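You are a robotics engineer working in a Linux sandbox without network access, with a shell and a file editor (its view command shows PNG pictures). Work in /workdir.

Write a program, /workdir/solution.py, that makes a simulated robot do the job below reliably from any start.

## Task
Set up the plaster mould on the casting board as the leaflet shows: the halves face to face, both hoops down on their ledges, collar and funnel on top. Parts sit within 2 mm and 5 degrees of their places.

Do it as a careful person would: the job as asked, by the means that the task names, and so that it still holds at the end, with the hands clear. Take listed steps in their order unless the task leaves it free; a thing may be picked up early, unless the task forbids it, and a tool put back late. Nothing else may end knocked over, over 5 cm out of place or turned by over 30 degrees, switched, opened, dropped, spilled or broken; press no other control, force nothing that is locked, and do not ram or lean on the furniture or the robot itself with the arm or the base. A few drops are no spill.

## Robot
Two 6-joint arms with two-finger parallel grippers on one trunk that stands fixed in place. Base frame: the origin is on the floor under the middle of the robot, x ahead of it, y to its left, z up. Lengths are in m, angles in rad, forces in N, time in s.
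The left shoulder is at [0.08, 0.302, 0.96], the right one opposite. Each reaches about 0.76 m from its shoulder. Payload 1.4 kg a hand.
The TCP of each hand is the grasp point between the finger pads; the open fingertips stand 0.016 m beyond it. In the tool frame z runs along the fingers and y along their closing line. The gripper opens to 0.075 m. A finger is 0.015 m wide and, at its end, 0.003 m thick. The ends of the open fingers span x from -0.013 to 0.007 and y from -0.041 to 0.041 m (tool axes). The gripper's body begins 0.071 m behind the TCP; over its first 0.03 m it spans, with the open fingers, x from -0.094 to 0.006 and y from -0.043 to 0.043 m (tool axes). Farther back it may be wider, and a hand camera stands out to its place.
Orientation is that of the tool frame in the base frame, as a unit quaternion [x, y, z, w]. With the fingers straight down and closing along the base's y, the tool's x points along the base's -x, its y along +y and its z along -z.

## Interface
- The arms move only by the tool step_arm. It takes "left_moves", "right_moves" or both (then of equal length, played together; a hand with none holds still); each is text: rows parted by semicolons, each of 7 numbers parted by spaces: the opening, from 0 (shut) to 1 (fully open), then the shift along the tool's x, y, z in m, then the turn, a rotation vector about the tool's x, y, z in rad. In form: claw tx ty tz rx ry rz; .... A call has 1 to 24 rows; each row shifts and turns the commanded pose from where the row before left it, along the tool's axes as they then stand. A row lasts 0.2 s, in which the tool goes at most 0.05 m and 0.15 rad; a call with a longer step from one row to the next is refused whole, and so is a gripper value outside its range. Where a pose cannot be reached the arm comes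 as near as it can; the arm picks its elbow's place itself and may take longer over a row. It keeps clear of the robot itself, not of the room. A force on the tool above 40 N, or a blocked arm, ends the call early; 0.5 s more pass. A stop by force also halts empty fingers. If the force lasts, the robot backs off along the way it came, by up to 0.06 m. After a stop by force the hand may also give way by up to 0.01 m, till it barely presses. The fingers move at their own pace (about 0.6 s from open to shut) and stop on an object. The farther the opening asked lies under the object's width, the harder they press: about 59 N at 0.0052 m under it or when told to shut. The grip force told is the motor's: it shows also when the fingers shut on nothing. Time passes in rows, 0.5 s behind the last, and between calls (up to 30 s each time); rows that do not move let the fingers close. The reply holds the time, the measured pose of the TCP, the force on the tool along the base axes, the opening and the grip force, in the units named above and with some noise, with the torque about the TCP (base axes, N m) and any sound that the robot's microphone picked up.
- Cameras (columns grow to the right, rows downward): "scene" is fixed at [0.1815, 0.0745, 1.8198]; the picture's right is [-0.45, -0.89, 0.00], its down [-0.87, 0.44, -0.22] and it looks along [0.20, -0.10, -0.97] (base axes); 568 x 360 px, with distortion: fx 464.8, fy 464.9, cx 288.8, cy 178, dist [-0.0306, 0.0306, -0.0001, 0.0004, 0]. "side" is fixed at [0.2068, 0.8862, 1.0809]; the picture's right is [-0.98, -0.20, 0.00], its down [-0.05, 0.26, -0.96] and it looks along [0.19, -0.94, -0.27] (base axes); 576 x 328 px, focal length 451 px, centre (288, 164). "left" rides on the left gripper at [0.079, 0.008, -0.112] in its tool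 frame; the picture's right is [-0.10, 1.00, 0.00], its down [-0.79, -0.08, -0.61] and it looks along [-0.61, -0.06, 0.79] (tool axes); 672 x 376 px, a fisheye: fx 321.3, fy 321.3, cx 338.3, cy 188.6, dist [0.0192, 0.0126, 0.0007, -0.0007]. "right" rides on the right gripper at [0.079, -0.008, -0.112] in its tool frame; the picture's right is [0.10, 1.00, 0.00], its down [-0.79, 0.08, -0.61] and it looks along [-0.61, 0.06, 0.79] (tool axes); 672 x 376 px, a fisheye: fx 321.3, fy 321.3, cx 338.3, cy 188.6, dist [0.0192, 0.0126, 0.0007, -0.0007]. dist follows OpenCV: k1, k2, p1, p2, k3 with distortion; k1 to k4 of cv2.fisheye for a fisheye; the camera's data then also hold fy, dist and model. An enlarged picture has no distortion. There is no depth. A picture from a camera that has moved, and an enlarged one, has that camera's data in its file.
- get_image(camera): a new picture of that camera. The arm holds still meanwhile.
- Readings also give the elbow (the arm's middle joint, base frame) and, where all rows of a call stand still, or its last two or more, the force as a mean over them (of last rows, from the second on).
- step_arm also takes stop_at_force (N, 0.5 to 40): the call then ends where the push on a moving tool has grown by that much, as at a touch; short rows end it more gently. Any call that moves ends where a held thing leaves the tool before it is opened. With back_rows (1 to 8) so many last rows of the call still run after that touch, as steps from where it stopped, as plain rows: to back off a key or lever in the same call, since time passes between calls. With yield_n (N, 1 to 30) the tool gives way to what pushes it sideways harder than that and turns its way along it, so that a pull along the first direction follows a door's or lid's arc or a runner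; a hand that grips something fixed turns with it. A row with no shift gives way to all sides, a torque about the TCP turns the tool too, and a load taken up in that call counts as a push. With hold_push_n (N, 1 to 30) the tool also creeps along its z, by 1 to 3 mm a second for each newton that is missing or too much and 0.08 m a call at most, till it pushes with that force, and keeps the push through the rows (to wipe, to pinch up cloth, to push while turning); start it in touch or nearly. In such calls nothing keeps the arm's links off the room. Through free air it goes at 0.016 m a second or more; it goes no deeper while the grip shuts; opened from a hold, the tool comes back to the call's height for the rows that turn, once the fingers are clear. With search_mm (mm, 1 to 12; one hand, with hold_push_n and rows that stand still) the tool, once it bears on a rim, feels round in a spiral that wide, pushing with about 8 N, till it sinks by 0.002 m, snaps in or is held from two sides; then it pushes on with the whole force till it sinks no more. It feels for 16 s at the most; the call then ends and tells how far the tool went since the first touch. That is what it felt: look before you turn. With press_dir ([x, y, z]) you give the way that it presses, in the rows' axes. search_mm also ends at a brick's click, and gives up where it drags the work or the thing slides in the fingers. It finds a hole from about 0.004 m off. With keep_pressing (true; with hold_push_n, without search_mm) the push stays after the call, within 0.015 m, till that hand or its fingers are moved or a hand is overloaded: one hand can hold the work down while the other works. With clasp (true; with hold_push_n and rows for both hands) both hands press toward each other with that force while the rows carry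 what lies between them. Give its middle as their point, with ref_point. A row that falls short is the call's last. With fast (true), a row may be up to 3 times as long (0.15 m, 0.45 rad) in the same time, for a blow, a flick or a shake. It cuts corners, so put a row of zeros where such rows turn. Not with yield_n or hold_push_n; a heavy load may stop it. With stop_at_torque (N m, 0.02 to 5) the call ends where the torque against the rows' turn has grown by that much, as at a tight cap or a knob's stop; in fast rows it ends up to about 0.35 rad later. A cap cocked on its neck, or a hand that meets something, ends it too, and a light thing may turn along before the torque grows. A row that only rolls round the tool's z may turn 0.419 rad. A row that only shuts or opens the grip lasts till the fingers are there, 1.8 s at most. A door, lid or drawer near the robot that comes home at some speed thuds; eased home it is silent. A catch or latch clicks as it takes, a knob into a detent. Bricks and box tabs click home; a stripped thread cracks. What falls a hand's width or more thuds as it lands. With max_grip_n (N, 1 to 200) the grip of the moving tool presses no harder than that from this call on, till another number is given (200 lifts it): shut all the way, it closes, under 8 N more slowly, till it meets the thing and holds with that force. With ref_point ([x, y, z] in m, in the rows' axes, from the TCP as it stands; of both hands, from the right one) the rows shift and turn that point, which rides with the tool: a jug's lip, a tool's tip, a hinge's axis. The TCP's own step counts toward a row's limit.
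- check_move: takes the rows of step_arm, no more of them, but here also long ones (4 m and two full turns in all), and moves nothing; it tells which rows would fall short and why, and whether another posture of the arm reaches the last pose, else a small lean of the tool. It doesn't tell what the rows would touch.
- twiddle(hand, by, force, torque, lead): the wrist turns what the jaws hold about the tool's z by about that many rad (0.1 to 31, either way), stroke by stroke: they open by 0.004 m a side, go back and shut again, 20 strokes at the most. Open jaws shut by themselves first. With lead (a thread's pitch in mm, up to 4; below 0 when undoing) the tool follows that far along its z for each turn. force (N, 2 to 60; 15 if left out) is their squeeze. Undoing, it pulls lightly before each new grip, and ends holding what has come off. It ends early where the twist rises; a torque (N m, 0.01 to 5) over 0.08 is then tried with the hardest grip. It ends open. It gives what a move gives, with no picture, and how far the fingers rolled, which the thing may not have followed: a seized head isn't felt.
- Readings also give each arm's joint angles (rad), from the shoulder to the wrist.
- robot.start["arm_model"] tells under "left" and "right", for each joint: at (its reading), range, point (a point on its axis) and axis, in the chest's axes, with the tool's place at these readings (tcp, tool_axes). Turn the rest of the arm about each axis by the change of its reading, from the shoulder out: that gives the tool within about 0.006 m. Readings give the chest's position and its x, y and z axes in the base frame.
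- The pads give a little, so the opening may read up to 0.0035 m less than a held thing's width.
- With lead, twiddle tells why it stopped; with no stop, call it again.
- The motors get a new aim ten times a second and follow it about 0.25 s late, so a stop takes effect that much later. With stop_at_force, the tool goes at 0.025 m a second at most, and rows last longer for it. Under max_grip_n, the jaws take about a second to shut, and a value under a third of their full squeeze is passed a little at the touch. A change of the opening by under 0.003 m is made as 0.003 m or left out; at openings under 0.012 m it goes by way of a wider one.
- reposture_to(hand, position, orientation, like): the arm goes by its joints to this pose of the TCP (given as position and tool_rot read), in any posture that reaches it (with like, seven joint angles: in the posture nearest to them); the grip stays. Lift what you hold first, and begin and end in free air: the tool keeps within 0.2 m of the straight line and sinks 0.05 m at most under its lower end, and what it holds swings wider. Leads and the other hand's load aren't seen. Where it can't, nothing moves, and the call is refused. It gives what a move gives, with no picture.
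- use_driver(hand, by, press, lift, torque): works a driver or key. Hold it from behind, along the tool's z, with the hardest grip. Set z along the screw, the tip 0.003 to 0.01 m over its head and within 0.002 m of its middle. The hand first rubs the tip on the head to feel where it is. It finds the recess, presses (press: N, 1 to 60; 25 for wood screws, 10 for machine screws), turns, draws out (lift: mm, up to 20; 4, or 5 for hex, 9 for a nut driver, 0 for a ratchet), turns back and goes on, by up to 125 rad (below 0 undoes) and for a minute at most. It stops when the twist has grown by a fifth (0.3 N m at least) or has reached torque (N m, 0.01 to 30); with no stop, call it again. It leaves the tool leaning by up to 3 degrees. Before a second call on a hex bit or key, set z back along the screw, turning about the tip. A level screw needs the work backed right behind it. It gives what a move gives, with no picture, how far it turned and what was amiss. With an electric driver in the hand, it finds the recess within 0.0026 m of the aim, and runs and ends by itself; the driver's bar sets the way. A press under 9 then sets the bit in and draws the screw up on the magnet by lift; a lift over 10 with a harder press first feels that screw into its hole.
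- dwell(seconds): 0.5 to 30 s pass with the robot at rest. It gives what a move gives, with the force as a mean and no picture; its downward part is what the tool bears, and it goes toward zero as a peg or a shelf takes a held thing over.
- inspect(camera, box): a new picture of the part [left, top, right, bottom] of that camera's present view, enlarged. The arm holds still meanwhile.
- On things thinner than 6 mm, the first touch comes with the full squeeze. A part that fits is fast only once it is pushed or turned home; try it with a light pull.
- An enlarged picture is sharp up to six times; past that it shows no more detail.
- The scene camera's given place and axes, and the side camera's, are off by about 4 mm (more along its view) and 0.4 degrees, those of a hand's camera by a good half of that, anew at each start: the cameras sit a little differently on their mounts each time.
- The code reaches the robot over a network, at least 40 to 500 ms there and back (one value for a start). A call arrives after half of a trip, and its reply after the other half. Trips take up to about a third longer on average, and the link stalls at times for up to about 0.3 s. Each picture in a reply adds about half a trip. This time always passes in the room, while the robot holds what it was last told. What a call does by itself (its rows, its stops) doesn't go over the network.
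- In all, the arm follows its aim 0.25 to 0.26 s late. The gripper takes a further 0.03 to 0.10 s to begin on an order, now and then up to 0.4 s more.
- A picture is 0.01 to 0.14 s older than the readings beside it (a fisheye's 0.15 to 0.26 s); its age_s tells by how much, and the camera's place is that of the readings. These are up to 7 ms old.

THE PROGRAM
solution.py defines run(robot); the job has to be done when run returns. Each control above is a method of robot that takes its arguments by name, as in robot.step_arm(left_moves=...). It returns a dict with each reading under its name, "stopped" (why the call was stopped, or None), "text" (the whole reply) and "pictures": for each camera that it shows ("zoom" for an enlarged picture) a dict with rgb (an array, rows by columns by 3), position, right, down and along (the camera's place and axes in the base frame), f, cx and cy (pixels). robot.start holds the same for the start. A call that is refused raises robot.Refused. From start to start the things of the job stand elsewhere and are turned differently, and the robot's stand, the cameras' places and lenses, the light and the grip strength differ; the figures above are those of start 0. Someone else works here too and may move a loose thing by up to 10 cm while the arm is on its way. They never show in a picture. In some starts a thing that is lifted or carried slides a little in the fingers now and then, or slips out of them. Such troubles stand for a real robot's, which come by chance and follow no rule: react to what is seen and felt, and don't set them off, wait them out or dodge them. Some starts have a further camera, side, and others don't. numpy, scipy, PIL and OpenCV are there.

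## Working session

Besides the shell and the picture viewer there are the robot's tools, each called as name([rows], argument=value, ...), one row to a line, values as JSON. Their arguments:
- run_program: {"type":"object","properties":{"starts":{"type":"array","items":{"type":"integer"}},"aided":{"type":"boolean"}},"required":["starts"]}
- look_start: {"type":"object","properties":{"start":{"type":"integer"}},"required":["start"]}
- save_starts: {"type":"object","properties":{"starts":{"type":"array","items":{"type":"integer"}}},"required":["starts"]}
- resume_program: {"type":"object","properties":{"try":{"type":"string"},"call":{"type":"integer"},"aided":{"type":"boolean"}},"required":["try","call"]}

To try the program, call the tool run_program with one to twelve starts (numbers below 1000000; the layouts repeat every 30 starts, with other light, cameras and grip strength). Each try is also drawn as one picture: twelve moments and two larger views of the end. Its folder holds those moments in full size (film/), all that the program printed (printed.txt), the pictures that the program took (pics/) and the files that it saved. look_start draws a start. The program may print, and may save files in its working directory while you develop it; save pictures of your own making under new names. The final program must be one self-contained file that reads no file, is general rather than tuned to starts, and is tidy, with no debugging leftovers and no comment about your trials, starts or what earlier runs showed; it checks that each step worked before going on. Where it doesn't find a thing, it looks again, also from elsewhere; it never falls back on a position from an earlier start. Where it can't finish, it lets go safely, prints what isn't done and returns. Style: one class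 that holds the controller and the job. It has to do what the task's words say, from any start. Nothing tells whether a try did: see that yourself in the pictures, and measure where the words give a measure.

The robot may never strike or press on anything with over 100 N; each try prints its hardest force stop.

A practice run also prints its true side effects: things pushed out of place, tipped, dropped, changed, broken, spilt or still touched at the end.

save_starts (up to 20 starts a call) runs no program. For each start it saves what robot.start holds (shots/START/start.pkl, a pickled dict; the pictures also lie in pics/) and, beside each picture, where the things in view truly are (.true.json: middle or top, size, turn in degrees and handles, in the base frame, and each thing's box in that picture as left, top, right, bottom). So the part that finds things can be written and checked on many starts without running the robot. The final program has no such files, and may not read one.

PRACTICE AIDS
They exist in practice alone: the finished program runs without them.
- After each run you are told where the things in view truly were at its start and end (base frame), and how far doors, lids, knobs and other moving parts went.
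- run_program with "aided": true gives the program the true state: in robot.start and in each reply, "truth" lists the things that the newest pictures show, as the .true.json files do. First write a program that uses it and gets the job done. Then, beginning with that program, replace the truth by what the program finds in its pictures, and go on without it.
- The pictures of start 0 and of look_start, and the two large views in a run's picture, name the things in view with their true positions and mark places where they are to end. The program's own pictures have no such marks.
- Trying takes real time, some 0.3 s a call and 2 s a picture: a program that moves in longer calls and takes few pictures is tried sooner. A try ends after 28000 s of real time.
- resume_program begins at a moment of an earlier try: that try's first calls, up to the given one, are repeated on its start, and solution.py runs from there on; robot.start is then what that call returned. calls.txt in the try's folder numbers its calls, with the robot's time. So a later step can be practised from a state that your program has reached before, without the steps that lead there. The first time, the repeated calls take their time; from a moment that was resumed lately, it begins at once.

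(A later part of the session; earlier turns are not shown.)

```bash
cd /workdir && cat src/g_motion.py src/i_plan.py
```

```text
class MouldJob:
    """Controller and job. One Kalman filter holds both arms' errors and every part's pose, in the scene camera's
    idea of the base frame. A step that fails raises RuntimeError; the job then draws back, looks and plans anew."""

    def __init__(self, robot):
        self.robot = robot
        self.reply = robot.start
        self.things = [Record(kind=kind, shape=SHAPES[kind], slot=slice(6 * i, 6 * i + 6), pose=None, rest=np.eye(4),
                              arm=None, mounted=False, placed=False, relayed=False, alarms=0, failures=[],
                              count=0, support=0.0)
                       for i, kind in enumerate(("board", "holder") + STEPS)]
        self.board, self.holder = self.things[:2]
        self.table, self.easel, self.clutter, self.surveys, self.fallen = None, None, [], 0, set()
        self.arms = []
        for i, hand in enumerate(SIDES):
            first, read = 6 * len(self.things) + len(ARM_MEAN) * i, self.reading(hand)
            self.arms.append(Record(hand=hand, slot=slice(first, first + len(ARM_MEAN)), model=ARM_MEAN.copy(),
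                                    mount=None, read=read, aim=read, slack=np.zeros(6), drag=np.ones(6), parked=False,
                                    parking=parking(hand, robot.start["pictures"]["scene"]["position"]),
                                    width=self.reply[hand + "_grip_width"], opening=FULL_OPENING,
                                    thing=None, target=None, grip=None))
        self.covariance = block_diag(np.zeros((6 * len(self.things),) * 2), *(arm_prior(hand) for hand in SIDES))
        shared = np.zeros((len(self.covariance), 6))
        for arm in self.arms:
            shared[arm.slot][BASE] = lever(shoulder(arm.hand) - [*WORK_MIDDLE, TABLE]) * SCENE_SPREAD
        self.covariance += shared @ shared.T

    # ------------------------------------------------------------ where the arms are

    def reading(self, hand):
        """The joint angles as read, sharpened by the reading of the tool's pose."""
        joints = np.delete(self.reply[hand + "_joint angles"], 2)
        tool = pose(self.reply[hand + "_position"], Rotation.from_quat(self.reply[hand + "_tool_rot"]).as_matrix())
        rates = jacobian(hand, joints)[0] / READING_SPREAD[:, None]
        miss = gap(forward(hand, joints), tool) / READING_SPREAD
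        return joints + np.linalg.solve(rates.T @ rates + np.eye(6) / 0.6e-3 ** 2, rates.T @ miss)

    def error_terms(self, arm, read, slack):
        """The matrix that turns an arm's first 24 model numbers into true minus read joint angles."""
        return np.hstack([np.eye(6), np.diag(jacobian(arm.hand, read)[1]), -np.diag(slack), np.eye(6)])

    def error(self, arm, read, slack):
        return self.error_terms(arm, read, slack) @ arm.model[:BASE.start]

    def joints(self, arm):
        return arm.read + self.error(arm, arm.read, arm.slack)

    def base(self, arm):
        return nudged(pose(shoulder(arm.hand)), arm.model[BASE]) @ pose(-shoulder(arm.hand))

    def tool(self, arm, joints=None):
        return self.base(arm) @ forward(arm.hand, self.joints(arm) if joints is None else joints)

    def joints_for(self, arm, tool):
        return backward(arm.hand, inverse(self.base(arm)) @ tool)

    def margin(self, arm, joints):
        """How far true joint angles keep from the ends of their range."""
        read = joints - self.error(arm, arm.read, np.zeros(6))
        return (BOUNDS - np.maximum(read @ LIMITS.T, joints @ LIMITS.T)).min(-1)

    def tool_rates(self, arm):
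        """The tool's nudge for a change of the filter's state."""
        rates = np.zeros((6, len(self.covariance)))
        own = rates[:, arm.slot]
        own[:, :BASE.start] = jacobian(arm.hand, self.joints(arm))[0] @ self.error_terms(arm, arm.read, arm.slack)
        own[:, BASE] = lever(self.tool(arm)[:3, 3] - shoulder(arm.hand))
        return rates

    def doubt(self, arm):
        """The standard deviation of the tool's place relative to the board."""
        rates = self.tool_rates(arm)[:3]
        rates[:, self.board.slot] = -np.eye(6)[:3]
        return float(np.sqrt(np.trace(rates @ self.covariance @ rates.T)))

    # ------------------------------------------------------------ moving

    def take_readings(self, reply):
        self.reply = reply
        for arm in self.arms:
            if arm.hand + "_position" not in reply:
                continue
            read = self.reading(arm.hand)
            moved, arm.read, arm.width = read - arm.read, read, reply[arm.hand + "_grip_width"]
            arm.slack = np.clip(arm.slack + moved / np.maximum(PLAY, 1.5e-3), -1, 1)
            kept, passing = np.exp(-size(moved) / 0.8), np.arange(arm.slot.start, arm.slot.stop)[PASSING]
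            arm.model[PASSING] *= kept
            self.covariance[passing] *= kept
            self.covariance[:, passing] *= kept
            self.covariance[passing, passing] += (1 - kept ** 2) * ARM_SPREAD[PASSING] ** 2
            if arm.thing:
                arm.thing.pose = self.tool(arm) @ arm.thing.in_hand

    def holds(self, arm):
        """Whether the opening fits the grip."""
        width = arm.grip.width
        return max(width - 4.5 * MM, 0.3 * width) < arm.width < width + 2.5 * MM + 0.025 * arm.grip.twist

    def play(self, arm, aims):
        """Sends commanded joint angles as rows, in as many calls as it takes."""
        rows, last = [], arm.aim
        for aim in aims:
            step = gap(forward(arm.hand, last), forward(arm.hand, aim))
            count = int(max(size(step[:3]) / 0.045, size(step[3:]) / 0.135)) + 1
            rows += list(np.linspace(last, aim, count + 1)[1:])
            last = aim
        for batch in np.array_split(rows, (len(rows) + 23) // 24):
            frames = forward(arm.hand, np.r_[[arm.aim], batch])
            steps = [(arm.opening / FULL_OPENING, *gap(np.eye(4), step)) for step in inverse(frames[:-1]) @ frames[1:]]
            text = "; ".join(" ".join(f"{value:.7f}" for value in step) for step in steps)
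            self.take_readings(self.robot.step_arm(**{arm.hand + "_moves": text}, max_grip_n=SQUEEZE))
            arm.aim, arm.parked = batch[-1], False
            if self.reply["stopped"] or np.abs(arm.aim - arm.read).max() > 0.15:
                arm.aim = arm.read
                raise RuntimeError(f"the {arm.hand} arm stopped short: {self.reply['stopped']}")
            if arm.thing and not self.holds(arm):
                raise RuntimeError(f"the {arm.thing.kind} slipped")

    def drive(self, arm, path, free=True):
        """Follows true joint angles, one set a row, leading each joint by its friction and play in the way it turns.

        After a move through free air, what the joints still lack corrects the idea of the commanded pose.
        """
        goal, way, slack, aims = self.joints(arm), np.zeros(6), arm.slack, []
        start, weight = goal, KIT[arm.thing.kind].weight if arm.thing else 0.0
        for joints in path:
            moving = np.abs(joints - goal) > 0.5e-3
            way, goal = np.where(moving, np.sign(joints - goal), way), np.where(moving, joints, goal)
            slack = np.where(way != 0, way, slack)
            rates, torques = jacobian(arm.hand, goal)
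            friction = FRICTION + FRICTION_PER_TORQUE * np.abs(torques)
            read = goal - self.error(arm, goal - arm.model[OFFSETS], slack)
            aims.append(read + friction * arm.drag * way + DROOP * weight * rates[2])
        self.play(arm, aims + aims[-1:] * (1 + (len(aims) > 5)))
        turned_back = (way * (goal - start) < 0) | (np.ptp(np.r_[[start], path], axis=0) > 0.03)
        arm.slack = np.where(turned_back, slack, arm.slack)
        if free:
            lack, gain = np.clip(read - arm.read, -0.04, 0.04), 0.1 / (1 + (2 * SCATTER / friction) ** 2)
            dragged = (lack + np.sign(lack) * friction) * (np.abs(lack) > SCATTER)
            arm.aim = arm.aim - 0.4 * np.where(way != 0, lack, dragged)
            arm.drag = np.clip(arm.drag + gain * np.clip(lack * way / friction, -1, 1), 0.5, 1.8)

    def glide(self, arm, goal, pace=8 * MM, free=True):
        """Takes the tool along a straight line, at so much a row."""
        start = self.tool(arm)
        step = gap(start, goal)
        count = int(max(size(step[:3]), 0.15 * size(step[3:])) / pace) + 1
        path = self.joints_for(arm, np.array([nudged(start, step * (row + 1) / count) for row in range(count)]))
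        if self.margin(arm, path[-1]) < min(0.0, self.margin(arm, self.joints(arm))):
            raise RuntimeError(f"the {arm.hand} arm can't reach that far")
        self.drive(arm, path, free)

    def rise(self, arm, by, pace=8 * MM):
        """Takes the tool straight up, letting it lean where the reach ends."""
        path, count = [self.joints(arm)], int(by / pace) + 1
        for _ in range(count):
            path.append(displaced(arm.hand, path[-1], by / count * UP))
        self.drive(arm, path[1:])

    def offset(self, arm, goal):
        """The nudge that would take the held part, or else the tool, to where it belongs with the tool at a goal."""
        point = arm.thing.in_hand if arm.thing else np.eye(4)
        return gap(self.tool(arm) @ point, goal @ point)

    def miss(self, arm, goal):
        return size(self.offset(arm, goal) * MISS_WEIGHTS)

    def inch(self, arm, goal, free=True):
        """A short move toward a pose with those joints that gain more than they scatter; False if there are none."""
        joints, point = self.joints(arm), arm.thing.pose[:3, 3] if arm.thing else self.tool(arm)[:3, 3]
        rates = MISS_WEIGHTS[:, None] * lever(point - self.tool(arm)[:3, 3]) @ jacobian(arm.hand, joints)[0]
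        wanted, used = self.offset(arm, goal) * MISS_WEIGHTS, rates * JOINT_SETS[:, None]
        moves = (inverse(np.swapaxes(used, 1, 2) @ used + 2e-5 * np.eye(6)) @ (wanted @ used)[..., None])[..., 0]
        left = ((moves @ rates.T - wanted) ** 2).sum(1) + 0.5 * ((used * SCATTER) ** 2).sum((1, 2))
        move = moves[left.argmin()]
        if not move.any() or self.margin(arm, joints + move) < min(0.0, self.margin(arm, joints)):
            return False
        count = int(size(self.offset(arm, goal)[:3]) / (3 * MM)) + 1
        self.drive(arm, np.linspace(joints, joints + move, count + 1)[1:], free)
        return True

    def settle(self, arm, goal, within, tries=3, free=True):
        """Corrects the joints until the tool rests at a pose."""
        for _ in range(tries):
            if self.miss(arm, goal) < within:
                break
            if self.miss(arm, goal) > 3.5 * MM:
                self.glide(arm, goal, free=free)
            elif not self.inch(arm, goal, free):
                break

    def come_to_rest(self, arm):
        for _ in range(4):
            before = self.tool(arm)
            self.take_readings(self.robot.dwell(seconds=0.5))
            if size(gap(before, self.tool(arm))[:3]) < 0.6 * MM:
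                break

    def work_jaws(self, arm, opening):
        arm.opening = opening
        self.play(arm, [arm.aim] * (6 if opening == 0 else 3))

    def spheres(self, arm):
        """Centres (tool frame) and radii that cover the hand and what it holds."""
        if not arm.thing:
            return hand_points(max(arm.opening, arm.width)), HAND.radii
        load = carry(arm.thing.in_hand, np.r_[arm.thing.shape.points[::5], arm.thing.shape.corners[::3]])
        return np.r_[hand_points(arm.width), load], np.r_[HAND.radii, np.zeros(len(load))]

    def surroundings(self, besides=None):
        """All that stands on the table."""
        return self.clutter + self.scenery()[1:] + [thing for thing in self.standing() if thing is not besides]

    def other(self, arm):
        return self.arms[arm is self.arms[0]]

    def obstacles(self, arm):
        """All that this arm's hand must keep off, the table apart."""
        return self.surroundings() + [TRUNK, Record(shape=SHAPES["hand"], pose=self.tool(self.other(arm)))]

    def standing(self):
        return [thing for thing in self.things if thing.pose is not None and not thing.arm]

    def route(self, arm, goal, floor=0.0):
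        """The lowest way through the air, not under a floor, to some joint angles that keeps clear of everything."""
        start, (centres, radii) = self.joints(arm), self.spheres(arm)
        bodies, wanted = self.obstacles(arm) + [TABLE_LEVEL], min(14 * MM + 1.5 * self.doubt(arm), 50 * MM)
        best, best_lack = None, np.inf
        for level, back in ROUTE_CHOICES:
            def raised(joints, inward=0.0):
                place = forward(arm.hand, joints)[:3, 3]
                toward = (shoulder(arm.hand) - place) * [1, 1, 0]
                up = max(TABLE + max(level, floor) - place[2], 0)
                share = min(inward, size(toward) - 0.22) / size(toward)
                return displaced(arm.hand, joints, up * UP + share * toward) if up or inward else joints
            ends = raised(start), raised(goal)
            corners = [start, ends[0], raised((ends[0] + ends[1]) / 2, back), ends[1], goal]
            path = [start]
            for a, b in zip(corners, corners[1:]):
                step = gap(forward(arm.hand, a), forward(arm.hand, b))
                count = np.ceil(max(size(step[:3]) / 0.012, np.abs(b - a).max() / 0.04, size(step[3:]) / 0.055))
                path += list(np.linspace(a, b, int(count) + 1)[1:])
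            tools = self.tool(arm, np.array(path))
            gaps = clearance(carry(tools, centres), radii, bodies)
            away = [np.linalg.norm(tools[:, :3, 3] - tools[end, :3, 3], axis=1) for end in (0, -1)]
            allowed = np.minimum(wanted, np.minimum(gaps[0] + 0.15 * away[0], gaps[-1] + 0.15 * away[1]) - 2 * MM)
            lack = (allowed - gaps).max()
            if lack < best_lack and gaps.min() > min(gaps[0], gaps[-1], 5 * MM) - 2 * MM:
                best, best_lack = np.array(path), lack
            if best_lack <= 0:
                break
        if best is None:
            raise RuntimeError(f"no free way for the {arm.hand} arm")
        return best

    def travel(self, arm, goal):
        """Goes to some joint angles; high over the table while it isn't known where everything stands."""
        floor = 0.0 if self.surveys and not self.lost() else 0.2
        self.drive(arm, self.route(arm, goal, floor)[::-2][::-1])

    def park(self, arm):
        if not arm.parked:
            self.travel(arm, arm.parking)
            arm.parked = True

    # ------------------------------------------------------------ planning

    def placed(self, kind):
        return [thing.pose for thing in self.things if thing.placed and thing.kind == kind]

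    def seats(self, kind):
        """The free poses in which a part may sit on what is set up so far, drawn halfway to the board's middle."""
        if kind == "foot":
            support = self.board.pose
        elif kind in ("half", "funnel"):
            support, = self.placed("foot" if kind == "half" else "collar")
        else:
            first, second = self.placed("half")
            support = nudged(first, gap(first, second @ pose(axes=turn(2, np.pi))) / 2)
        support = shifted(support, (self.board.pose - support)[:3, 3] * [0.5, 0.5, 0])
        seats = support @ pose(axes=turn(2, ROUND if kind == "funnel" else (0, np.pi))) @ pose(KIT[kind].seat)
        taken = self.placed(kind)
        return np.array([seat for seat in seats if all(size(gap(seat, other)[:3]) > 20 * MM for other in taken)])

    def grip_costs(self, arm, thing):
        """What each grip on a part costs in itself; more where this arm has failed with one like it."""
        grips = KIT[thing.kind].grips
        apart = [np.linalg.norm((grips.holding - holding)[:, :3] * [0.04, 0.04, 0.04, 1], axis=(1, 2))
                 for hand, holding in thing.failures if hand == arm.hand]
        return grips.cost + sum(2 * np.exp(-(distances / 0.025) ** 2) for distances in apart)

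    def present_grips(self, arm, turns):
        """The grip as it now is, for each of some turns of the held part about its own origin."""
        grips = joined(*[some(arm.grip, None)] * len(turns))
        grips.holding = turns @ inverse(arm.thing.in_hand)
        return grips

    def reach_costs(self, arm, tools, lift=HOVER * UP):
        """How awkward it is to hold the tool at these poses and above them; infinite where it can't be done."""
        low, high = self.joints_for(arm, tools), self.joints_for(arm, shifted(tools, lift))
        margin = np.minimum(self.margin(arm, low), self.margin(arm, high)) - min(2 * self.doubt(arm), 0.03)
        lean = np.arctan2(-tools[..., 2, 0], -tools[..., 2, 2])
        stretch = 1 / np.maximum(np.sin(low[..., 2] - 0.24), 0.1) ** 2 - 1
        slant = ((lean - 10 * DEG) / (30 * DEG)) ** 2 + (tools[..., 2, 1] / 0.25) ** 2
        costs = (0.07 / np.maximum(margin, 0.03)) ** 2 + slant + 0.4 * stretch
        return np.where(margin > (0.0 if arm.thing else 0.03), costs, np.inf)

    def with_crowding(self, costs, arm, thing, tools, grips, lift=HOVER * UP, beside=(), most=None):
        """Adds to the lowest costs (a column a grip) that of what crowds the hand on its way down to these poses.

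        It goes on to dearer ones until a fair choice is clear. A hand that holds the part may let it drop a little.
        """
        out, bodies, holding = np.full(costs.shape, np.inf), self.surroundings(thing) + [TRUNK], bool(arm.thing)
        near = [body for body in bodies if among(body, self.stack() + [self.holder])] + list(beside) + [TABLE_LEVEL]
        order = np.argsort(costs, axis=None)[:np.isfinite(costs).sum()][:most]
        while len(order) and np.isfinite(out).sum() < 30:
            chosen, order = np.unravel_index(order[:400], costs.shape), order[400:]
            batch, lifts = some(grips, chosen[-1]), np.broadcast_to(lift, (*costs.shape, 3))[chosen]
            sweep = pose(np.linspace(holding * DROP * UP, lifts, 4, axis=1)) @ tools[chosen][:, None]
            opened, shut = (carry(sweep, hand_points(width)[:, None]) for width in (batch.opening, batch.width))
            tight = np.minimum(*(clearance(points, HAND.radii, near, 5 * MM).min(1) for points in (opened, shut)))
            loose = clearance(opened, HAND.radii, [body for body in bodies if not among(body, near)], 25 * MM).min(1)
            crowding = (8 * MM / np.maximum(loose, 2 * MM)) ** 2 + (1.5 * MM / np.maximum(tight, MM)) ** 2
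            clear = np.minimum(tight - 1.5 * MM, loose - 3 * MM) > -1.5 * MM * holding
            out[chosen] = np.where(clear, costs[chosen] + crowding, np.inf)
        return out

    def hold_costs(self, arm, thing, tools, grips, extra, lift=HOVER * UP, **options):
        return self.with_crowding(extra + self.reach_costs(arm, tools, lift), arm, thing, tools, grips, lift, **options)

    def seat_costs(self, arm, thing, grips, extra):
        """For each seat of a part and each grip, the cost of setting it there.

        A first half must leave room for the second, and had better not stand between the second and the camera.
        """
        kit, seats = KIT[thing.kind], self.seats(thing.kind)

        def costs_at(seats, arm, grips, extra, second, **options):
            lifts = seats[..., None, :3, :3] @ way_in(kit.rise, second)
            hidden = second * (grips.holding[:, 0, 0] < -0.3)
            extra = np.where(grips.twist > 0, np.inf, extra + 2 * hidden)
            return self.hold_costs(arm, thing, seats[..., None, :, :] @ grips.holding, grips, extra, lifts, **options)

        costs = costs_at(seats, arm, grips, extra, bool(self.placed(thing.kind)))
        for i, seat in enumerate(seats if thing.kind == "half" and len(seats) == 2 else ()):
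            first = [Record(shape=thing.shape, pose=seat)]
            later = [costs_at(seats[1 - i], either, kit.grips, kit.grips.cost, True, beside=first, most=100)
                     for either in self.arms]
            costs[i] += min(30, np.min(later))
        return costs

    def free_spots(self, thing, rest):
        """Poses on the table with room all round for a part that rests in this way."""
        places = np.mgrid[0.2:0.6:0.025, -0.45:0.55:0.025, TABLE:TABLE + 1].reshape(3, -1).T
        on_top = clearance((places[:, None] + circle(0, 0, 0.06, -MM, 8))[..., None, :], 0, [self.table]).max(1) < 0
        spots = pose(places[on_top, None], turn(2, yaws_of(thing.kind, rest, 15 * DEG))).reshape(-1, 4, 4) @ rest
        outline = thing.shape.points[carry(rest, thing.shape.points)[:, 2] < 22 * MM][::12]
        return spots[clearance(carry(spots, outline), 0, self.surroundings(thing)) > 22 * MM]

    def takes(self, thing):
        """For each arm, the grips on a part and what it costs to take it with each."""
        grips = KIT[thing.kind].grips
        return [(arm, grips, self.hold_costs(arm, thing, thing.pose @ grips.taking, grips, self.grip_costs(arm, thing)))
                for arm in self.arms]

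    def best_spots(self, thing, spots, stages):
        """Plans for a few of these spots at which some way (arm, grips, tool poses, costs) of each stage works."""
        def rough(arm, held, frames, costs):
            usable = np.argsort(costs)[:min(np.isfinite(costs).sum(), 1000)]
            hand = carry(spots[0] @ frames[usable], hand_points(held.opening[usable]))
            usable = usable[(hand[..., 2] - HAND.radii).min(-1) > TABLE - DROP * bool(arm.thing)]
            usable = usable[::len(usable) // 40 + 1]
            return (self.reach_costs(arm, spots[:, None] @ frames[usable]) + costs[usable]).min(1, initial=np.inf)

        def exact(spot, ways):
            options = [(arm, held, self.hold_costs(arm, thing, spot @ frames, held, costs, most=100))
                       for arm, held, frames, costs in ways]
            arm, held, costs = min(options, key=lambda option: option[2].min())
            return Record(arm=arm, thing=thing, grip=some(held, costs.argmin()), cost=costs.min(), spot=spot)

        way = 4 * np.linalg.norm(spots[:, :3, 3] - thing.pose[:3, 3], axis=1) + 3 * (1 - spots[:, 2, 2])
        totals = way + sum(np.min([rough(*option) for option in ways], axis=0) for ways in stages)
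        plans = []
        for i in np.argsort(totals)[:min(np.isfinite(totals).sum(), 300):3]:
            legs = [exact(spots[i], ways) for ways in stages]
            legs[0].cost = RELAY_COST + way[i] + sum(leg.cost for leg in legs)
            plans += legs[:int(np.isfinite(legs[0].cost))]
            if len(plans) == 5:
                break
        return plans

    def plan_relay(self, thing, takes, onward=True):
        """A place on the table to leave a part, if so wanted such that it can go on to its seat.

        It is left upright or as it last lay; the funnel can only lie. takes lists the ways to get it there: an arm,
        grips and what each grip has cost so far.
        """
        grips, rests, plans = KIT[thing.kind].grips, KIT[thing.kind].rests, []
        stages = [[(arm, held, held.holding, costs) for arm, held, costs in takes]]
        if onward:
            seatings = [self.seat_costs(arm, thing, grips, self.grip_costs(arm, thing)).min(0) for arm in self.arms]
            stages.append([(arm, grips, grips.taking, costs) for arm, costs in zip(self.arms, seatings)])
        for rest in rests[1:] if thing.kind == "funnel" else rests[:1] + [thing.rest] * bool(tilt(thing.rest)):
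            spots = self.free_spots(thing, rest)
            plans += self.best_spots(thing, spots, stages) if len(spots) else []
        return min(plans, key=lambda plan: plan.cost, default=None)

    def with_halves(self):
        """The job as it will stand with both halves on the foot."""
        later = copy(self)
        later.things = self.things + [Record(kind="half", shape=SHAPES["half"], pose=seat, arm=None, mounted=True,
                                             placed=True) for seat in self.seats("half")]
        return later

    def plan_clearing(self):
        """While the halves aren't on yet, a way to move a flat part to which they would bar the way."""
        if self.placed("foot") and not self.placed("half"):
            ahead = self.with_halves()
            for thing in (thing for thing in self.standing() if thing.kind in AFTER_HALVES):
                now, later = (min(costs.min() for _, _, costs in job.takes(thing)) for job in (self, ahead))
                if later > now + RELAY_COST and (plan := ahead.plan_relay(thing, self.takes(thing))):
                    return plan
        return None

    def plan_pick(self, kind):
        """Which part of a kind to take, with which arm and how: straight to its seat, or else by way of the table."""
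        grips, plans = KIT[kind].grips, []
        things = [t for t in self.things if t.kind == kind and not t.placed and t.pose is not None]
        things = [t for t in things if t.mounted] or things
        for thing, arm in product(things, self.arms):
            tools = thing.pose @ grips.taking
            costs = self.grip_costs(arm, thing) + self.reach_costs(arm, tools)
            costs = self.with_crowding(self.seat_costs(arm, thing, grips, costs).min(0), arm, thing, tools, grips)
            plans.append(Record(arm=arm, thing=thing, grip=some(grips, costs.argmin()), cost=costs.min(), spot=None))
        for thing in things if min(plan.cost for plan in plans) > 1.5 * RELAY_COST else ():
            plans += filter(None, [self.plan_relay(thing, self.takes(thing))])
        best = min(plans, key=lambda plan: plan.cost)
        if not np.isfinite(best.cost):
            for thing in things:
                self.lose(thing)
            raise RuntimeError(f"no arm can bring the {kind} to its seat")
        return best
```

```bash
cd /workdir && cat src/j_job.py; cat build.py; ls runs/052_start168 | head -20
```

```text
    # ------------------------------------------------------------ the job

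    def approach(self, arm, target, subject):
        """Goes to a pose that depends on what is seen; while the arm is little known, it looks from farther back."""
        centres, radii = self.spheres(arm)
        for _ in range(3):
            goal = hover = self.joints_for(arm, target())
            needed, bodies = min(2.5 * self.doubt(arm), 60 * MM), self.obstacles(arm)
            for back in (0.03, 0.06, 0.09, 0.12):
                if needed < 8 * MM or clearance(carry(self.tool(arm, hover), centres), radii, bodies, 0.1) > needed:
                    break
                hover = displaced(arm.hand, goal, -back * forward(arm.hand, goal)[:3, 2])
            if self.margin(arm, goal) < 0:
                raise RuntimeError(f"the {arm.hand} arm can't reach the {subject.kind}")
            self.travel(arm, hover)
            self.sight(arm, subject)
            if hover is goal:
                break

    def lower(self, arm, above, start, end, free=True):
        """Goes down in short steps, each aimed anew; False if the tool strays or something holds it up."""
        for height in np.linspace(start, end, int((start - end) / (7 * MM)) + 2)[1:]:
            self.glide(arm, above(height), 3.5 * MM, free)
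            off = self.offset(arm, above(height))
            if off[2] < -(11 if free else 6) * MM or free and size(off[:2]) > 6 * MM:
                return False
        return True

    def pick(self, arm, thing, grip):
        """Takes a part up. An arm's first visit only shows how far its joints are off, so the plan is made anew."""
        self.park(self.other(arm))
        arm.opening, arm.target, arm.grip = grip.opening, thing, grip
        lift, known = max(KIT[thing.kind].rise * thing.mounted, 32 * MM + KIT[thing.kind].rest), arm.mount is not None

        def above(height):
            return shifted(thing.pose @ grip.taking, height * UP)

        self.approach(arm, lambda: above(HOVER), thing)
        if not known:
            return
        self.settle(arm, above(HOVER), 5 * MM, 1)
        self.glide(arm, above(24 * MM))
        self.sight(arm, thing)
        self.settle(arm, above(24 * MM), 2.5 * MM, 2)
        down = self.lower(arm, above, 24 * MM, MM / 2)
        self.sight(arm, thing)
        if down:
            self.settle(arm, above(MM / 2), 1.2 * MM, free=False)
        if self.miss(arm, above(0)) > 4 * MM:
            raise RuntimeError(f"the fingers didn't get down round the {thing.kind}")
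        self.work_jaws(arm, 0.0)
        if not self.holds(arm):
            self.lose(thing)
            raise RuntimeError(f"the fingers didn't close on the {thing.kind}")
        self.note_holder(thing)
        thing.arm, thing.mounted, arm.thing = arm, False, thing
        in_hand = between_pads(inverse(self.tool(arm)) @ thing.pose, grip.holding)
        spread = in_pads(MM, DEG) + in_air(0.5 * MM, 0.8 * DEG) + in_air(0.005, 0.25) * grip.twist
        self.put(thing, self.tool(arm) @ in_hand, spread)
        self.rise(arm, lift, 6 * MM)
        self.look(arm)

    def let_go(self, arm, rise):
        """Opens the fingers and draws the hand up, clear of the part."""
        thing = arm.thing
        thing.arm = arm.thing = None
        self.put(thing, thing.pose, in_air(1.5 * MM, 1.5 * DEG))
        self.work_jaws(arm, arm.grip.opening)
        self.rise(arm, rise)

    def set_down(self, arm, plan):
        thing, ready = arm.thing, 4 * MM
        release = plan.spot @ plan.grip.holding @ thing.in_hand

        def above(height):
            return shifted(release, height * UP) @ inverse(thing.in_hand)

        self.travel(arm, self.joints_for(arm, above(30 * MM)))
        self.look(arm)
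        self.lower(arm, above, 30 * MM, ready)
        self.settle(arm, above(ready), 1.5 * MM)
        if not self.lower(arm, above, ready, -2.5 * MM, free=False) and self.offset(arm, above(0))[2] < -5 * MM:
            raise RuntimeError(f"the {thing.kind} couldn't be set down")
        self.let_go(arm, HOVER)
        thing.relayed = False
        if tilt(plan.spot) > DEG:
            self.fallen.add(thing.kind)
        else:
            thing.rest = np.eye(4)
        landed = shifted(plan.spot, (thing.pose - release)[:3, 3] * [1, 1, 0])
        self.put(thing, landed, on_table(2 * MM, 3 * DEG) + self.leeway(thing) / 3)
        self.sight(arm, thing)

    def check_seat(self, thing, arms=()):
        """Looks whether a part on the stack has gone home: from where these arms are, then from elsewhere."""
        def nearest_seat():
            return min(self.seats(thing.kind), key=lambda seat: size(gap(seat, thing.pose) * MISS_WEIGHTS))

        seat, released = nearest_seat(), thing.pose
        self.loosen(self.stack(), on_table(0.7 * MM, 0.5 * DEG))
        viewers = chain(arms, self.look_round(carry(seat, thing.shape.middle[None])[0]))
        if not any(self.shows_on_mould(arm, thing, seat, released) for arm in viewers):
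            self.lose(thing)
            raise RuntimeError(f"the {thing.kind} doesn't show on the mould")
        seat = nearest_seat()
        off = gap(np.eye(4), inverse(seat) @ thing.pose)
        if size(off[:2]) > min(1.4 + 0.3 * thing.alarms, 2) * MM or abs(off[2]) > 1.8 * MM or size(off[3:5]) > 3 * DEG:
            thing.alarms += 1
            raise RuntimeError(f"the {thing.kind} didn't go home")
        self.put(thing, levelled(thing.pose, seat[2, 3]), on_table(0.3 * MM, 0.3 * DEG))
        thing.placed = True

    def seek_on_mould(self, thing):
        """A part that isn't on the table may lie on the stack."""
        for seat in () if thing is self.board else self.seats(thing.kind)[:1 + (thing.kind == "half")]:
            thing.pose, thing.mounted = seat, True
            if self.attempt(self.check_seat, thing) or thing.pose is not None:
                return
        raise RuntimeError(f"the {thing.kind} can't be found")

    def place(self, arm, index):
        """Lines the held part up over a seat, lowers it home and lets go; a second half comes in from the side."""
        thing, kit = arm.thing, KIT[arm.thing.kind]
        second, ready = bool(self.placed(thing.kind)), kit.entry + 4 * MM

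        def above(height):
            return self.seats(thing.kind)[index] @ pose(way_in(height, second)) @ inverse(thing.in_hand)

        def line_up(height, within, looks):
            for _ in range(looks):
                self.sight(arm, self.board)
                if not within < self.miss(arm, above(height)) < 5 * MM + height / 2:
                    break
                self.settle(arm, above(height), 0.7 * within)

        self.approach(arm, lambda: above(kit.rise), self.board)
        self.settle(arm, above(kit.rise), 2 * MM)
        if self.lower(arm, above, kit.rise, ready):
            line_up(ready, MM, 3)
        if self.miss(arm, above(ready)) > 4 * MM:
            raise RuntimeError(f"the {thing.kind} couldn't be lined up")
        down = self.lower(arm, above, ready, 1.5 * MM, False)
        self.loosen(self.stack(), on_table(0.7 * MM, 0.5 * DEG))
        if down:
            line_up(1.5 * MM, 0.8 * MM, 2)
        off = self.offset(arm, above(0))
        if size(off[:2]) > 2.5 * MM or off[2] < -4.5 * MM or size(off[3:5]) > 4 * DEG:
            raise RuntimeError(f"the {thing.kind} caught on its way down")
        thing.mounted = True
        self.let_go(arm, max(kit.rise, 35 * MM))
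        self.check_seat(thing, [arm])

    def deliver(self, arm, due):
        """Takes the held part to its seat, or else to a place on the table from which it can be taken anew."""
        thing = arm.thing
        failed = sum(holding is arm.grip.holding for _, holding in thing.failures)
        if thing.kind == due and not thing.relayed and failed < 3:
            costs = self.seat_costs(arm, thing, self.present_grips(arm, np.eye(4)[None]), 0.0)[:, 0]
            if np.isfinite(costs.min()):
                return self.place(arm, int(costs.argmin()))
        releases = KIT[thing.kind].releases
        takes, plan = [(arm, self.present_grips(arm, releases), np.zeros(len(releases)))], None
        if thing.kind == due:
            plan = self.plan_relay(thing, takes)
        elif thing.kind in AFTER_HALVES and due == "half":
            plan = self.with_halves().plan_relay(thing, takes)
        plan = plan or self.plan_relay(thing, takes, onward=False)
        if plan:
            self.set_down(arm, plan)
        elif failed < 2:
            raise RuntimeError(f"there is no room to set the {thing.kind} down")
        else:
            self.abandon(arm)

    def undone(self):
        return [kind for i, kind in enumerate(STEPS) if len(self.placed(kind)) <= STEPS[:i].count(kind)]

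    def advance(self):
        """Does the next thing that is due."""
        if not self.surveys or self.lost():
            self.survey()
        due = self.undone()[0]
        missing = [thing for thing in self.lost() if thing.kind in ("board", due)]
        for arm in self.arms:
            if arm.thing:
                return self.deliver(arm, None if missing else due)
        if missing:
            return self.seek_on_mould(missing[0])
        plan = self.plan_clearing() or self.plan_pick(due)
        plan.thing.relayed = plan.spot is not None
        self.pick(plan.arm, plan.thing, plan.grip)

    def draw_back(self):
        """Frees each hand from wherever a step broke off, and looks how what it still holds now sits in it."""
        for arm in self.arms:
            thing = arm.thing
            if thing and not self.holds(arm):
                thing.arm = arm.thing = None
                self.fallen.add(thing.kind)
                self.lose(thing)
            if arm.target and not arm.parked:
                arm.target.failures.append((arm.hand, arm.grip.holding))
                if not arm.thing:
                    self.work_jaws(arm, arm.grip.opening)
                self.rise(arm, np.clip(TABLE + 0.2 - self.tool(arm)[2, 3], 5 * MM, 60 * MM))
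            if arm.thing and not arm.parked:
                self.loosen([arm.thing], in_pads(3 * MM, 4 * DEG))
                self.look(arm)

    def abandon(self, arm):
        """Lowers the held part on the spot until something bears it, and lets go."""
        thing, start = arm.thing, self.tool(arm)
        drop = carry(thing.pose, thing.shape.corners)[:, 2].min() - TABLE
        self.attempt(self.lower, arm, lambda height: shifted(start, (height - drop) * UP), drop, -2 * MM, False)
        self.attempt(self.let_go, arm, HOVER)
        self.fallen.add(thing.kind)
        self.lose(thing)

    def attempt(self, step, *arguments):
        try:
            step(*arguments)
        except (RuntimeError, ValueError, self.robot.Refused) as trouble:
            print(f"Trouble: {trouble}.")
            return False
        return True

    def run(self):
        setbacks = 0
        for _ in range(MOST_MOVES):
            if not self.undone() or setbacks > MOST_SETBACKS:
                break
            if not self.attempt(self.advance):
                setbacks += 1 + 2 * bool(self.lost())
                self.attempt(self.draw_back)
        for arm in self.arms:
            for _ in range(3):
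                if arm.thing and not self.attempt(self.deliver, arm, None):
                    self.attempt(self.draw_back)
            if arm.thing:
                self.attempt(self.abandon, arm)
            self.attempt(self.park, arm)
        print("Not set up: " + ", ".join(self.undone()) + "." if self.undone() else "The mould is set up.")


def run(robot):
    MouldJob(robot).run()
import sys,glob
parts=sorted(f for f in glob.glob('/workdir/src/*.py') if not f.split('/')[-1].startswith('z_'))
parts.sort(key=lambda f:f.split('/')[-1].replace('c_','c1_'))
s=''.join(open(f).read() for f in parts)
if 'final' not in sys.argv: s+=open('/workdir/src/z_debug.py').read()
for a in sys.argv[1:]:
    if a.endswith('.py'): s+=open(a).read()
compile(s,'solution.py','exec')
open('/workdir/solution.py','w').write(s)
print(len(s.splitlines()),'lines')
calls.txt
film
film.png
lags.pkl
log.txt
o010.jpg
o011.jpg
o012.jpg
o013.jpg
o014.jpg
o015.jpg
o016.jpg
o017.jpg
o018.jpg
o019.jpg
o020.jpg
o021.jpg
o022.jpg
o023.jpg
o024.jpg
```

```bash
cd /workdir && cat src/h_sight.py
```

```text
    # ------------------------------------------------------------ the filter

    def put(self, thing, frame, spread):
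        """Gives a part a pose and a fresh uncertainty, cut loose from the rest of the filter."""
        thing.pose = frame
        if thing.arm:
            thing.in_hand = inverse(self.tool(thing.arm)) @ frame
        self.covariance[thing.slot] = self.covariance[:, thing.slot] = 0
        self.covariance[thing.slot, thing.slot] = np.diag(spread ** 2)

    def loosen(self, things, spread):
        """Allows for these parts having moved as one."""
        motion = np.zeros((len(self.covariance), 6))
        for thing in things:
            arm = thing.in_hand[:3, 3] - PAD_DEPTH * UP if thing.arm else thing.pose[:3, 3] - things[0].pose[:3, 3]
            motion[thing.slot] = lever(arm) * spread
        self.covariance += motion @ motion.T

    def absorb(self, result):
        gain = self.covariance @ result.rates.T
        step = gain @ result.pull
        self.covariance -= gain @ result.firmness @ gain.T
        self.covariance = (self.covariance + self.covariance.T) / 2
        for arm in self.arms:
            arm.model += step[arm.slot]
        for thing in self.things:
            if thing.arm:
                thing.in_hand = nudged(thing.in_hand, step[thing.slot])
                thing.pose = self.tool(thing.arm) @ thing.in_hand
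            elif thing.pose is not None:
                thing.pose = nudged(thing.pose, step[thing.slot])

    def stack(self):
        return [self.board] + [thing for thing in self.things if thing.mounted]

    def lost(self):
        return [thing for thing in self.things if thing.pose is None and not thing.mounted and thing is not self.holder]

    def lose(self, thing):
        """Gives up a part's pose; what is mounted on the board keeps its place on it."""
        for rider in self.stack()[1:] if thing is self.board and thing.pose is not None else []:
            rider.on_board, rider.pose = inverse(thing.pose) @ rider.pose, None
        thing.pose, thing.mounted, thing.placed = None, False, False

    # ------------------------------------------------------------ measuring with the hands' cameras

    def picture(self, camera, region):
        return make_view(self.robot.inspect(camera=camera, box=[int(edge) for edge in region])["pictures"]["zoom"])

    def eye(self, arm):
        return self.tool(arm) @ nudged(arm.mount, arm.model[MOUNT])

    def scenery(self):
        return [self.table] + [self.easel] * bool(self.easel)

    def match(self, view, arm, subjects):
        """Fits some parts, or else the fingers, in a hand camera's picture; the filter gives the prior."""
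        tool, tool_rates = self.tool(arm), self.tool_rates(arm)
        view.pose = self.eye(arm)
        eye_rates = lever(view.pose[:3, 3] - tool[:3, 3]) @ tool_rates
        eye_rates[:, arm.slot][:, MOUNT] = in_parent(tool)
        bodies = [Record(shape=hand_shape(arm.width, not subjects), pose=tool)]
        rates, free = [eye_rates, tool_rates], [0]
        for thing in subjects + [t for t in self.things if t.pose is not None and not among(t, subjects)]:
            traced = len(bodies) <= len(subjects)
            if traced or thing.arm is arm:
                free.append(len(bodies))
                rates.append(lever(thing.pose[:3, 3] - tool[:3, 3]) @ tool_rates * (thing.arm is arm))
                rates[-1][:, thing.slot] = in_parent(tool) if thing.arm is arm else np.eye(6)
            bodies.append(Record(shape=thing.shape if traced else untraced(thing.shape), pose=thing.pose))
        rates = np.concatenate(rates)
        prior = rates @ self.covariance @ rates.T + np.diag(np.r_[np.zeros(6), np.tile(PICTURE_NOISE, len(free))] ** 2)
        radius = min(3 * pixel_spread(view, bodies[:len(subjects) + 1], prior), 130)
        radii = (15, 9, 5, 3) if radius > 45 else (9, 5, 3)
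        result = fit(view, bodies + self.scenery(), free, prior, radii, coarse=int(radius) * (radius > 9))
        result.rates = rates
        return result

    def measure(self, view, arm, subjects):
        """Feeds the filter with those of the parts that show where they should; notes on each how well it showed."""
        while subjects:
            result = self.match(view, arm, subjects)
            for thing, count, support in zip(subjects, result.counts[1:], result.supports[1:]):
                thing.count, thing.support = count, support * (count >= 15)
            shown = [thing for thing in subjects if thing.count >= 15]
            if not shown:
                return
            worst = min(shown, key=lambda thing: thing.support)
            if worst.support >= SEEN:
                return self.absorb(result)
            subjects = [thing for thing in shown if thing is not worst]

    def likeliest(self, view, arm, thing, guesses, spread):
        """That guess at a part's pose which suits the picture best, and its merit."""
        before, covariance, merits = thing.pose, self.covariance.copy(), []
        for guess in guesses:
            self.put(thing, guess, spread)
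            merits.append(self.match(view, arm, [thing]).merits[1])
        self.put(thing, before, spread)
        self.covariance = covariance
        return guesses[np.argmax(merits)], max(merits)

    def reconsider(self, view, arm, thing, guesses, spread):
        """Where a part shows poorly, takes a guess at its pose instead if that suits the picture clearly better."""
        tracked = self.match(view, arm, [thing])
        if tracked.supports[1] >= 0.75:
            return False
        guess, merit = self.likeliest(view, arm, thing, guesses, spread)
        if merit <= max(tracked.merits[1], 10) + 8 + 0.15 * tracked.counts[1]:
            return False
        self.put(thing, guess, spread)
        return True

    def measure_load(self, view, arm):
        """Measures the held part, and seeks it more widely if it may have slid or, like the funnel, sit askew."""
        thing = arm.thing
        spread = in_pads(5 * MM, 4 * DEG) + in_air(0.7 * MM, DEG) + in_air(0.005, 0.25) * arm.grip.twist
        spread += in_air(2 * MM, 2.5 * DEG) * (thing.kind == "funnel")
        self.loosen([thing], in_pads(0.5 * MM, 0.4 * DEG) + in_air(0.002, 0.05) * arm.grip.twist)
        pads = self.tool(arm) @ pose(PAD_DEPTH * UP)
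        guesses = pads @ pose(axes=turn(1, np.array([0, -10, 10, -20, 20]) * DEG)) @ inverse(pads) @ thing.pose
        self.reconsider(view, arm, thing, guesses, spread)
        self.measure(view, arm, [thing])

    def measure_standing(self, view, arm):
        """Measures what stands in view; where none of it shows as expected, the arm is doubted first."""
        things = self.standing()
        for thing in things:
            self.loosen([thing], on_table(0.1 * MM, 0.08 * DEG))
        self.measure(view, arm, things)
        if sum(thing.count >= 30 for thing in things) > 1 and all(thing.support < SEEN for thing in things):
            passing = np.arange(arm.slot.start, arm.slot.stop)[PASSING]
            self.covariance[passing, passing] += (0.8 * DEG) ** 2
            self.measure(view, arm, things)

    def look(self, arm):
        """Takes a picture with a hand's camera and measures the hand, what it holds and what stands in view."""
        self.come_to_rest(arm)
        view = self.picture(arm.hand, HAND_VIEW)
        if arm.mount is None:
            arm.mount = inverse(forward(arm.hand, arm.read)) @ view.pose
        if arm.thing:
            self.measure_load(view, arm)
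        elif self.covariance.diagonal()[arm.slot][MOUNT].max() > (0.5 * MM) ** 2:
            result = self.match(view, arm, [])
            if result.supports[0] > 0.55:
                self.absorb(result)
        self.measure_standing(view, arm)
        view.pose = self.eye(arm)
        return view

    def absent(self, subject):
        """A part that should have shown in the last look but didn't. The stack moves as a whole or loses its top."""
        stack = self.stack()
        shows = any(thing.support >= SEEN for thing in stack)
        if not (shows if subject is self.board else subject.support >= SEEN):
            return subject
        firm = [thing for thing in stack if thing.kind != stack[-1].kind] if shows else stack[1:]
        suspects = (thing for thing in self.standing() if thing.count >= 60 and thing.support < 0.25)
        return next((thing for thing in suspects if thing.alarms < 2 and not among(thing, firm)), None)

    def sight(self, arm, subject):
        """Looks, and makes sure that a part, and whatever else is in view, is where it is thought to be."""
        view = self.look(arm)
        if arm.thing and arm.thing.support < SEEN and arm.thing.count >= 15:
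            arm.thing.relayed = True
            raise RuntimeError(f"the {arm.thing.kind} doesn't show in the fingers as it should")
        if subject.kind == "half" and subject.support < 0.75 and not subject.mounted and tilt(subject.pose) < 10 * DEG:
            turned = subject.pose @ pose(axes=turn(2, np.array([90, 180, 270]) * DEG))
            if self.reconsider(view, arm, subject, turned, on_table(3 * MM, 4 * DEG)):
                self.measure(view, arm, [subject])
                raise RuntimeError("the half faces another way than it seemed")
        if gone := self.absent(subject):
            gone.alarms += 1
            self.lose(gone)
            self.search(view, arm)
            raise RuntimeError(f"the {gone.kind} isn't where it was")

    # ------------------------------------------------------------ finding things

    def located(self):
        return [thing for thing in self.things if thing.pose is not None and thing is not self.holder]

    def groups_of(self, thing):
        """For each way in which a lost part may rest, the bodies that go with it, in its frame on the table."""
        riders = [Record(shape=rider.shape, pose=rider.on_board, thing=rider)
                  for rider in self.stack()[1:] if thing is self.board]
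        rests = KIT[thing.kind].rests[:None if thing.kind in self.fallen else 1]
        return [[Record(shape=thing.shape, pose=rest, thing=thing)] + riders for rest in rests]

    def leeway(self, thing):
        """How far off the level a part may lie: one that has fallen may have landed partly on something else."""
        return np.array([0, 0, 3 * MM, 4 * DEG, 4 * DEG, 0]) * (thing.kind in self.fallen)

    def fit_group(self, view, group, frame, others):
        """Fits bodies that keep their places within one frame, which lies roughly as given on the table."""
        bodies = [Record(shape=body.shape, pose=frame @ body.pose) for body in group]
        spread = on_table(6 * MM, 8 * DEG) + self.leeway(group[0].thing)
        motion = np.concatenate([np.zeros((6, 6))] + [lever(b.pose[:3, 3] - frame[:3, 3]) * spread for b in bodies])
        noise = np.r_[0, 0, 0.006 * (view.pose[2, 3] - TABLE), np.zeros(3), np.tile(PICTURE_NOISE, len(group))]
        free, prior = list(range(len(bodies))), motion @ motion.T + np.diag(noise ** 2)
        results = [fit(view, bodies + others, free, prior, (12, 7, 4, 3), coarse) for coarse in (0, 28)]
        result = max(results, key=lambda r: r.supports[0])
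        fitted = Record(**{**vars(view), "pose": result.eye})
        middle = carry(result.poses[0], group[0].shape.middle[None])[0]
        seen_at = on_level(view, [project(fitted, middle)[0]], middle[2])[0]
        found = shifted(result.poses[0], seen_at - middle) @ inverse(group[0].pose)
        return Record(frame=found if tilt(found) > 5 * DEG else levelled(found, TABLE), group=group,
                      count=result.counts[0], support=result.supports[0],
                      quality=result.supports[0] + 0.4 * result.creases[0],
                      whole=within(view, project(fitted, carry(result.poses[0], group[0].shape.corners))[0]).all())

    def adopt(self, group, frame, doubt):
        for body in group:
            self.put(body.thing, frame @ body.pose, on_table(0.4 * MM, 0.3 * DEG))
        thing = group[0].thing
        thing.rest = group[0].pose
        self.loosen([body.thing for body in group], on_table(doubt, 1.5 * DEG) + self.leeway(thing))
        self.note_holder(thing)

    def note_holder(self, thing):
        """The holder looks like the table; it shows where it is by the funnel that stands in it."""
        if thing.kind == "funnel" and not thing.mounted and tilt(thing.pose) < 20 * DEG:
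            self.holder.pose = levelled(thing.pose, TABLE)

    def search(self, view, arm=None):
        """Looks all over a picture for the parts that are lost. A hand's camera needn't show the last of them whole."""
        labels, doubt = paint_labels(view), 3 * MM + (self.doubt(arm) if arm else 0)
        in_the_way = [Record(shape=hand_shape(arm.width, False), pose=self.tool(arm))] if arm else []
        for paints, needed in SEARCH_ORDER:
            while sought := {thing.kind: thing for thing in self.lost() if KIT[thing.kind].paint == paints[0]}:
                known = self.scenery()[1:] + self.located() + in_the_way
                hidden = silhouette(view, known, 2) | ~silhouette(view, [self.table])
                mask = np.isin(labels, [PAINTS.index(paint) for paint in paints]) & ~hidden
                evidence, guesses = np.where(hidden, 0.4, mask).astype(np.float32), []
                groups = [group for thing in sought.values() for group in self.groups_of(thing)]
                for patch in blobs(cv2.morphologyEx(mask.astype(np.uint8), cv2.MORPH_CLOSE, np.ones((5, 5))), 400)[:3]:
                    for group in groups:
                        yaws = yaws_of(group[0].thing.kind, group[0].pose, 7.5 * DEG)
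                        found = likely_poses(view, evidence, patch, group, group[0].shape.solids[0].paint, yaws)
                        guesses += [(score, frame, group) for score, frame in peaks(found)]
                guesses.sort(key=lambda guess: -guess[0])
                fits = [self.fit_group(view, group, frame, known + [self.table])
                        for score, frame, group in guesses[:max(10, 3 * len(groups))] if score > 0.4]
                good = [found for found in fits if found.support > needed and found.count > 30]
                best = max(good, key=lambda found: found.quality, default=None)
                if not best or len(in_the_way) > 6:
                    break
                if best.whole or arm and len(self.lost()) == 1:
                    self.adopt(best.group, best.frame, doubt)
                else:
                    in_the_way += [Record(shape=body.shape, pose=best.frame @ body.pose) for body in best.group]

    def search_scene(self):
        """Finds everything anew through the scene camera: an overview, then close-ups."""
        whole = self.robot.start["pictures"]["scene"]
        extent = np.array(whole["rgb"].shape[1::-1])
        overview = self.picture("scene", [0, 0, *extent])
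        labels = paint_labels(overview)
        self.table, self.easel = find_table(overview, labels), find_easel(overview, labels) or self.easel
        if self.table is None:
            raise RuntimeError("the table isn't in view")

        def patches(known, margin):
            found = strange_patches(overview, labels, self.table, self.scenery()[1:] + known, margin)
            found = [(np.linalg.norm(on_level(overview, p)[:, :2] - WORK_MIDDLE, axis=1).min(), p) for p in found]
            return [patch for distance, patch in sorted(found, key=lambda pair: pair[0]) if distance < 0.55]

        for thing in self.located():
            if not thing.arm and not thing.mounted:
                self.lose(thing)
        for patch in patches([], 4):
            if self.lost() and (~silhouette(overview, self.located(), 4)[patch[:, 1], patch[:, 0]]).sum() >= 45:
                corners = (np.array([patch.min(0), patch.max(0)]) - overview.centre) * whole["f"] / overview.f
                middle = corners.mean(0) + [whole["cx"], whole["cy"]]
                half = np.maximum(np.ptp(corners, axis=0) / 2 + 14, 31)
                self.search(self.picture("scene", np.clip([middle - half, middle + half], 0, extent).ravel()))
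        self.clutter = [slab("unknown", on_level(overview, patch), 0, CLUTTER_HEIGHT)
                        for patch in patches(self.standing(), 10)]

    def survey(self):
        """Finds the parts with the arms out of the way; what the scene camera misses, the hands' cameras seek."""
        for arm in self.arms:
            self.park(arm)
        self.search_scene()
        self.surveys += 1
        for arm in self.arms:
            for lookout in LOOKOUTS[(self.surveys - 1) % len(LOOKOUTS)]:
                if self.lost() and not arm.thing:
                    self.travel(arm, lookout)
                    self.search(self.look(arm), arm)
            self.park(arm)
        self.fallen |= {thing.kind for thing in self.lost() if thing is not self.board}

    def look_round(self, place):
        """Takes each free hand in turn, the nearer first, to where its camera has a place in full view."""
        lean, yaw = np.mgrid[0:41:10, 0:360:20].reshape(2, -1) * DEG
        axes = turn(2, yaw) @ turn(1, -lean) @ DOWNWARD
        tools = pose(place - VIEWING * axes[:, :, 2], axes)
        bodies = self.surroundings() + [TRUNK, TABLE_LEVEL]
        room = clearance(carry(tools, hand_points(FULL_OPENING)), HAND.radii, bodies)
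        for arm in sorted(self.arms, key=lambda arm: size(self.tool(arm)[:3, 3] - place)):
            costs = np.where(room > 20 * MM + 2 * self.doubt(arm), self.reach_costs(arm, tools, 0 * UP), np.inf)
            if not arm.thing and np.isfinite(costs.min()):
                self.park(self.other(arm))
                self.travel(arm, self.joints_for(arm, tools[costs.argmin()]))
                yield arm

    def shows_on_mould(self, arm, thing, seat, released):
        """Seeks a part at its seat or where it was let go, then caught askew above its seat."""
        self.put(thing, seat, in_air(MM, DEG))
        view = self.look(arm)
        caught = np.concatenate([shifted(seat, share * KIT[thing.kind].entry * UP) @ ASKEW for share in (0.5, 1.2)])
        for guesses, spread, needed in (([seat, released], in_air(1.2 * MM, 1.2 * DEG), SEEN),
                                        (caught, in_air(4 * MM, 5 * DEG), 0.7)):
            self.put(thing, self.likeliest(view, arm, thing, guesses, spread)[0], spread)
            self.measure(view, arm, [thing])
            if thing.count < 40 or thing.support >= needed and thing.pose[2, 3] > seat[2, 3] - 4 * MM:
                return thing.count >= 40
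        return False
```

```bash
cd /workdir && cat lg.sh; grep -n "Trouble" runs/052_start168/log.txt; ./lg.sh runs/052_start168 "stopped short" 1 25 25 | cut -c1-220
```

```text
#!/bin/bash
# lg.sh run pattern nth before after
f=runs/$1/log.txt; n=$(grep -n -E "$2" $f | sed -n "${3:-1}p" | cut -d: -f1); a=$((n-${4:-10})); [ $a -lt 1 ] && a=1
sed -n "$a,$((n+${5:-3}))p" $f | sed -E 's/ +/ /g; s/\[ /[/g; s/ \]/]/g' | cut -c1-${W:-210}grep: runs/runs/052_start168/log.txt: No such file or directory
sed: can't read runs/runs/052_start168/log.txt: No such file or directory
```

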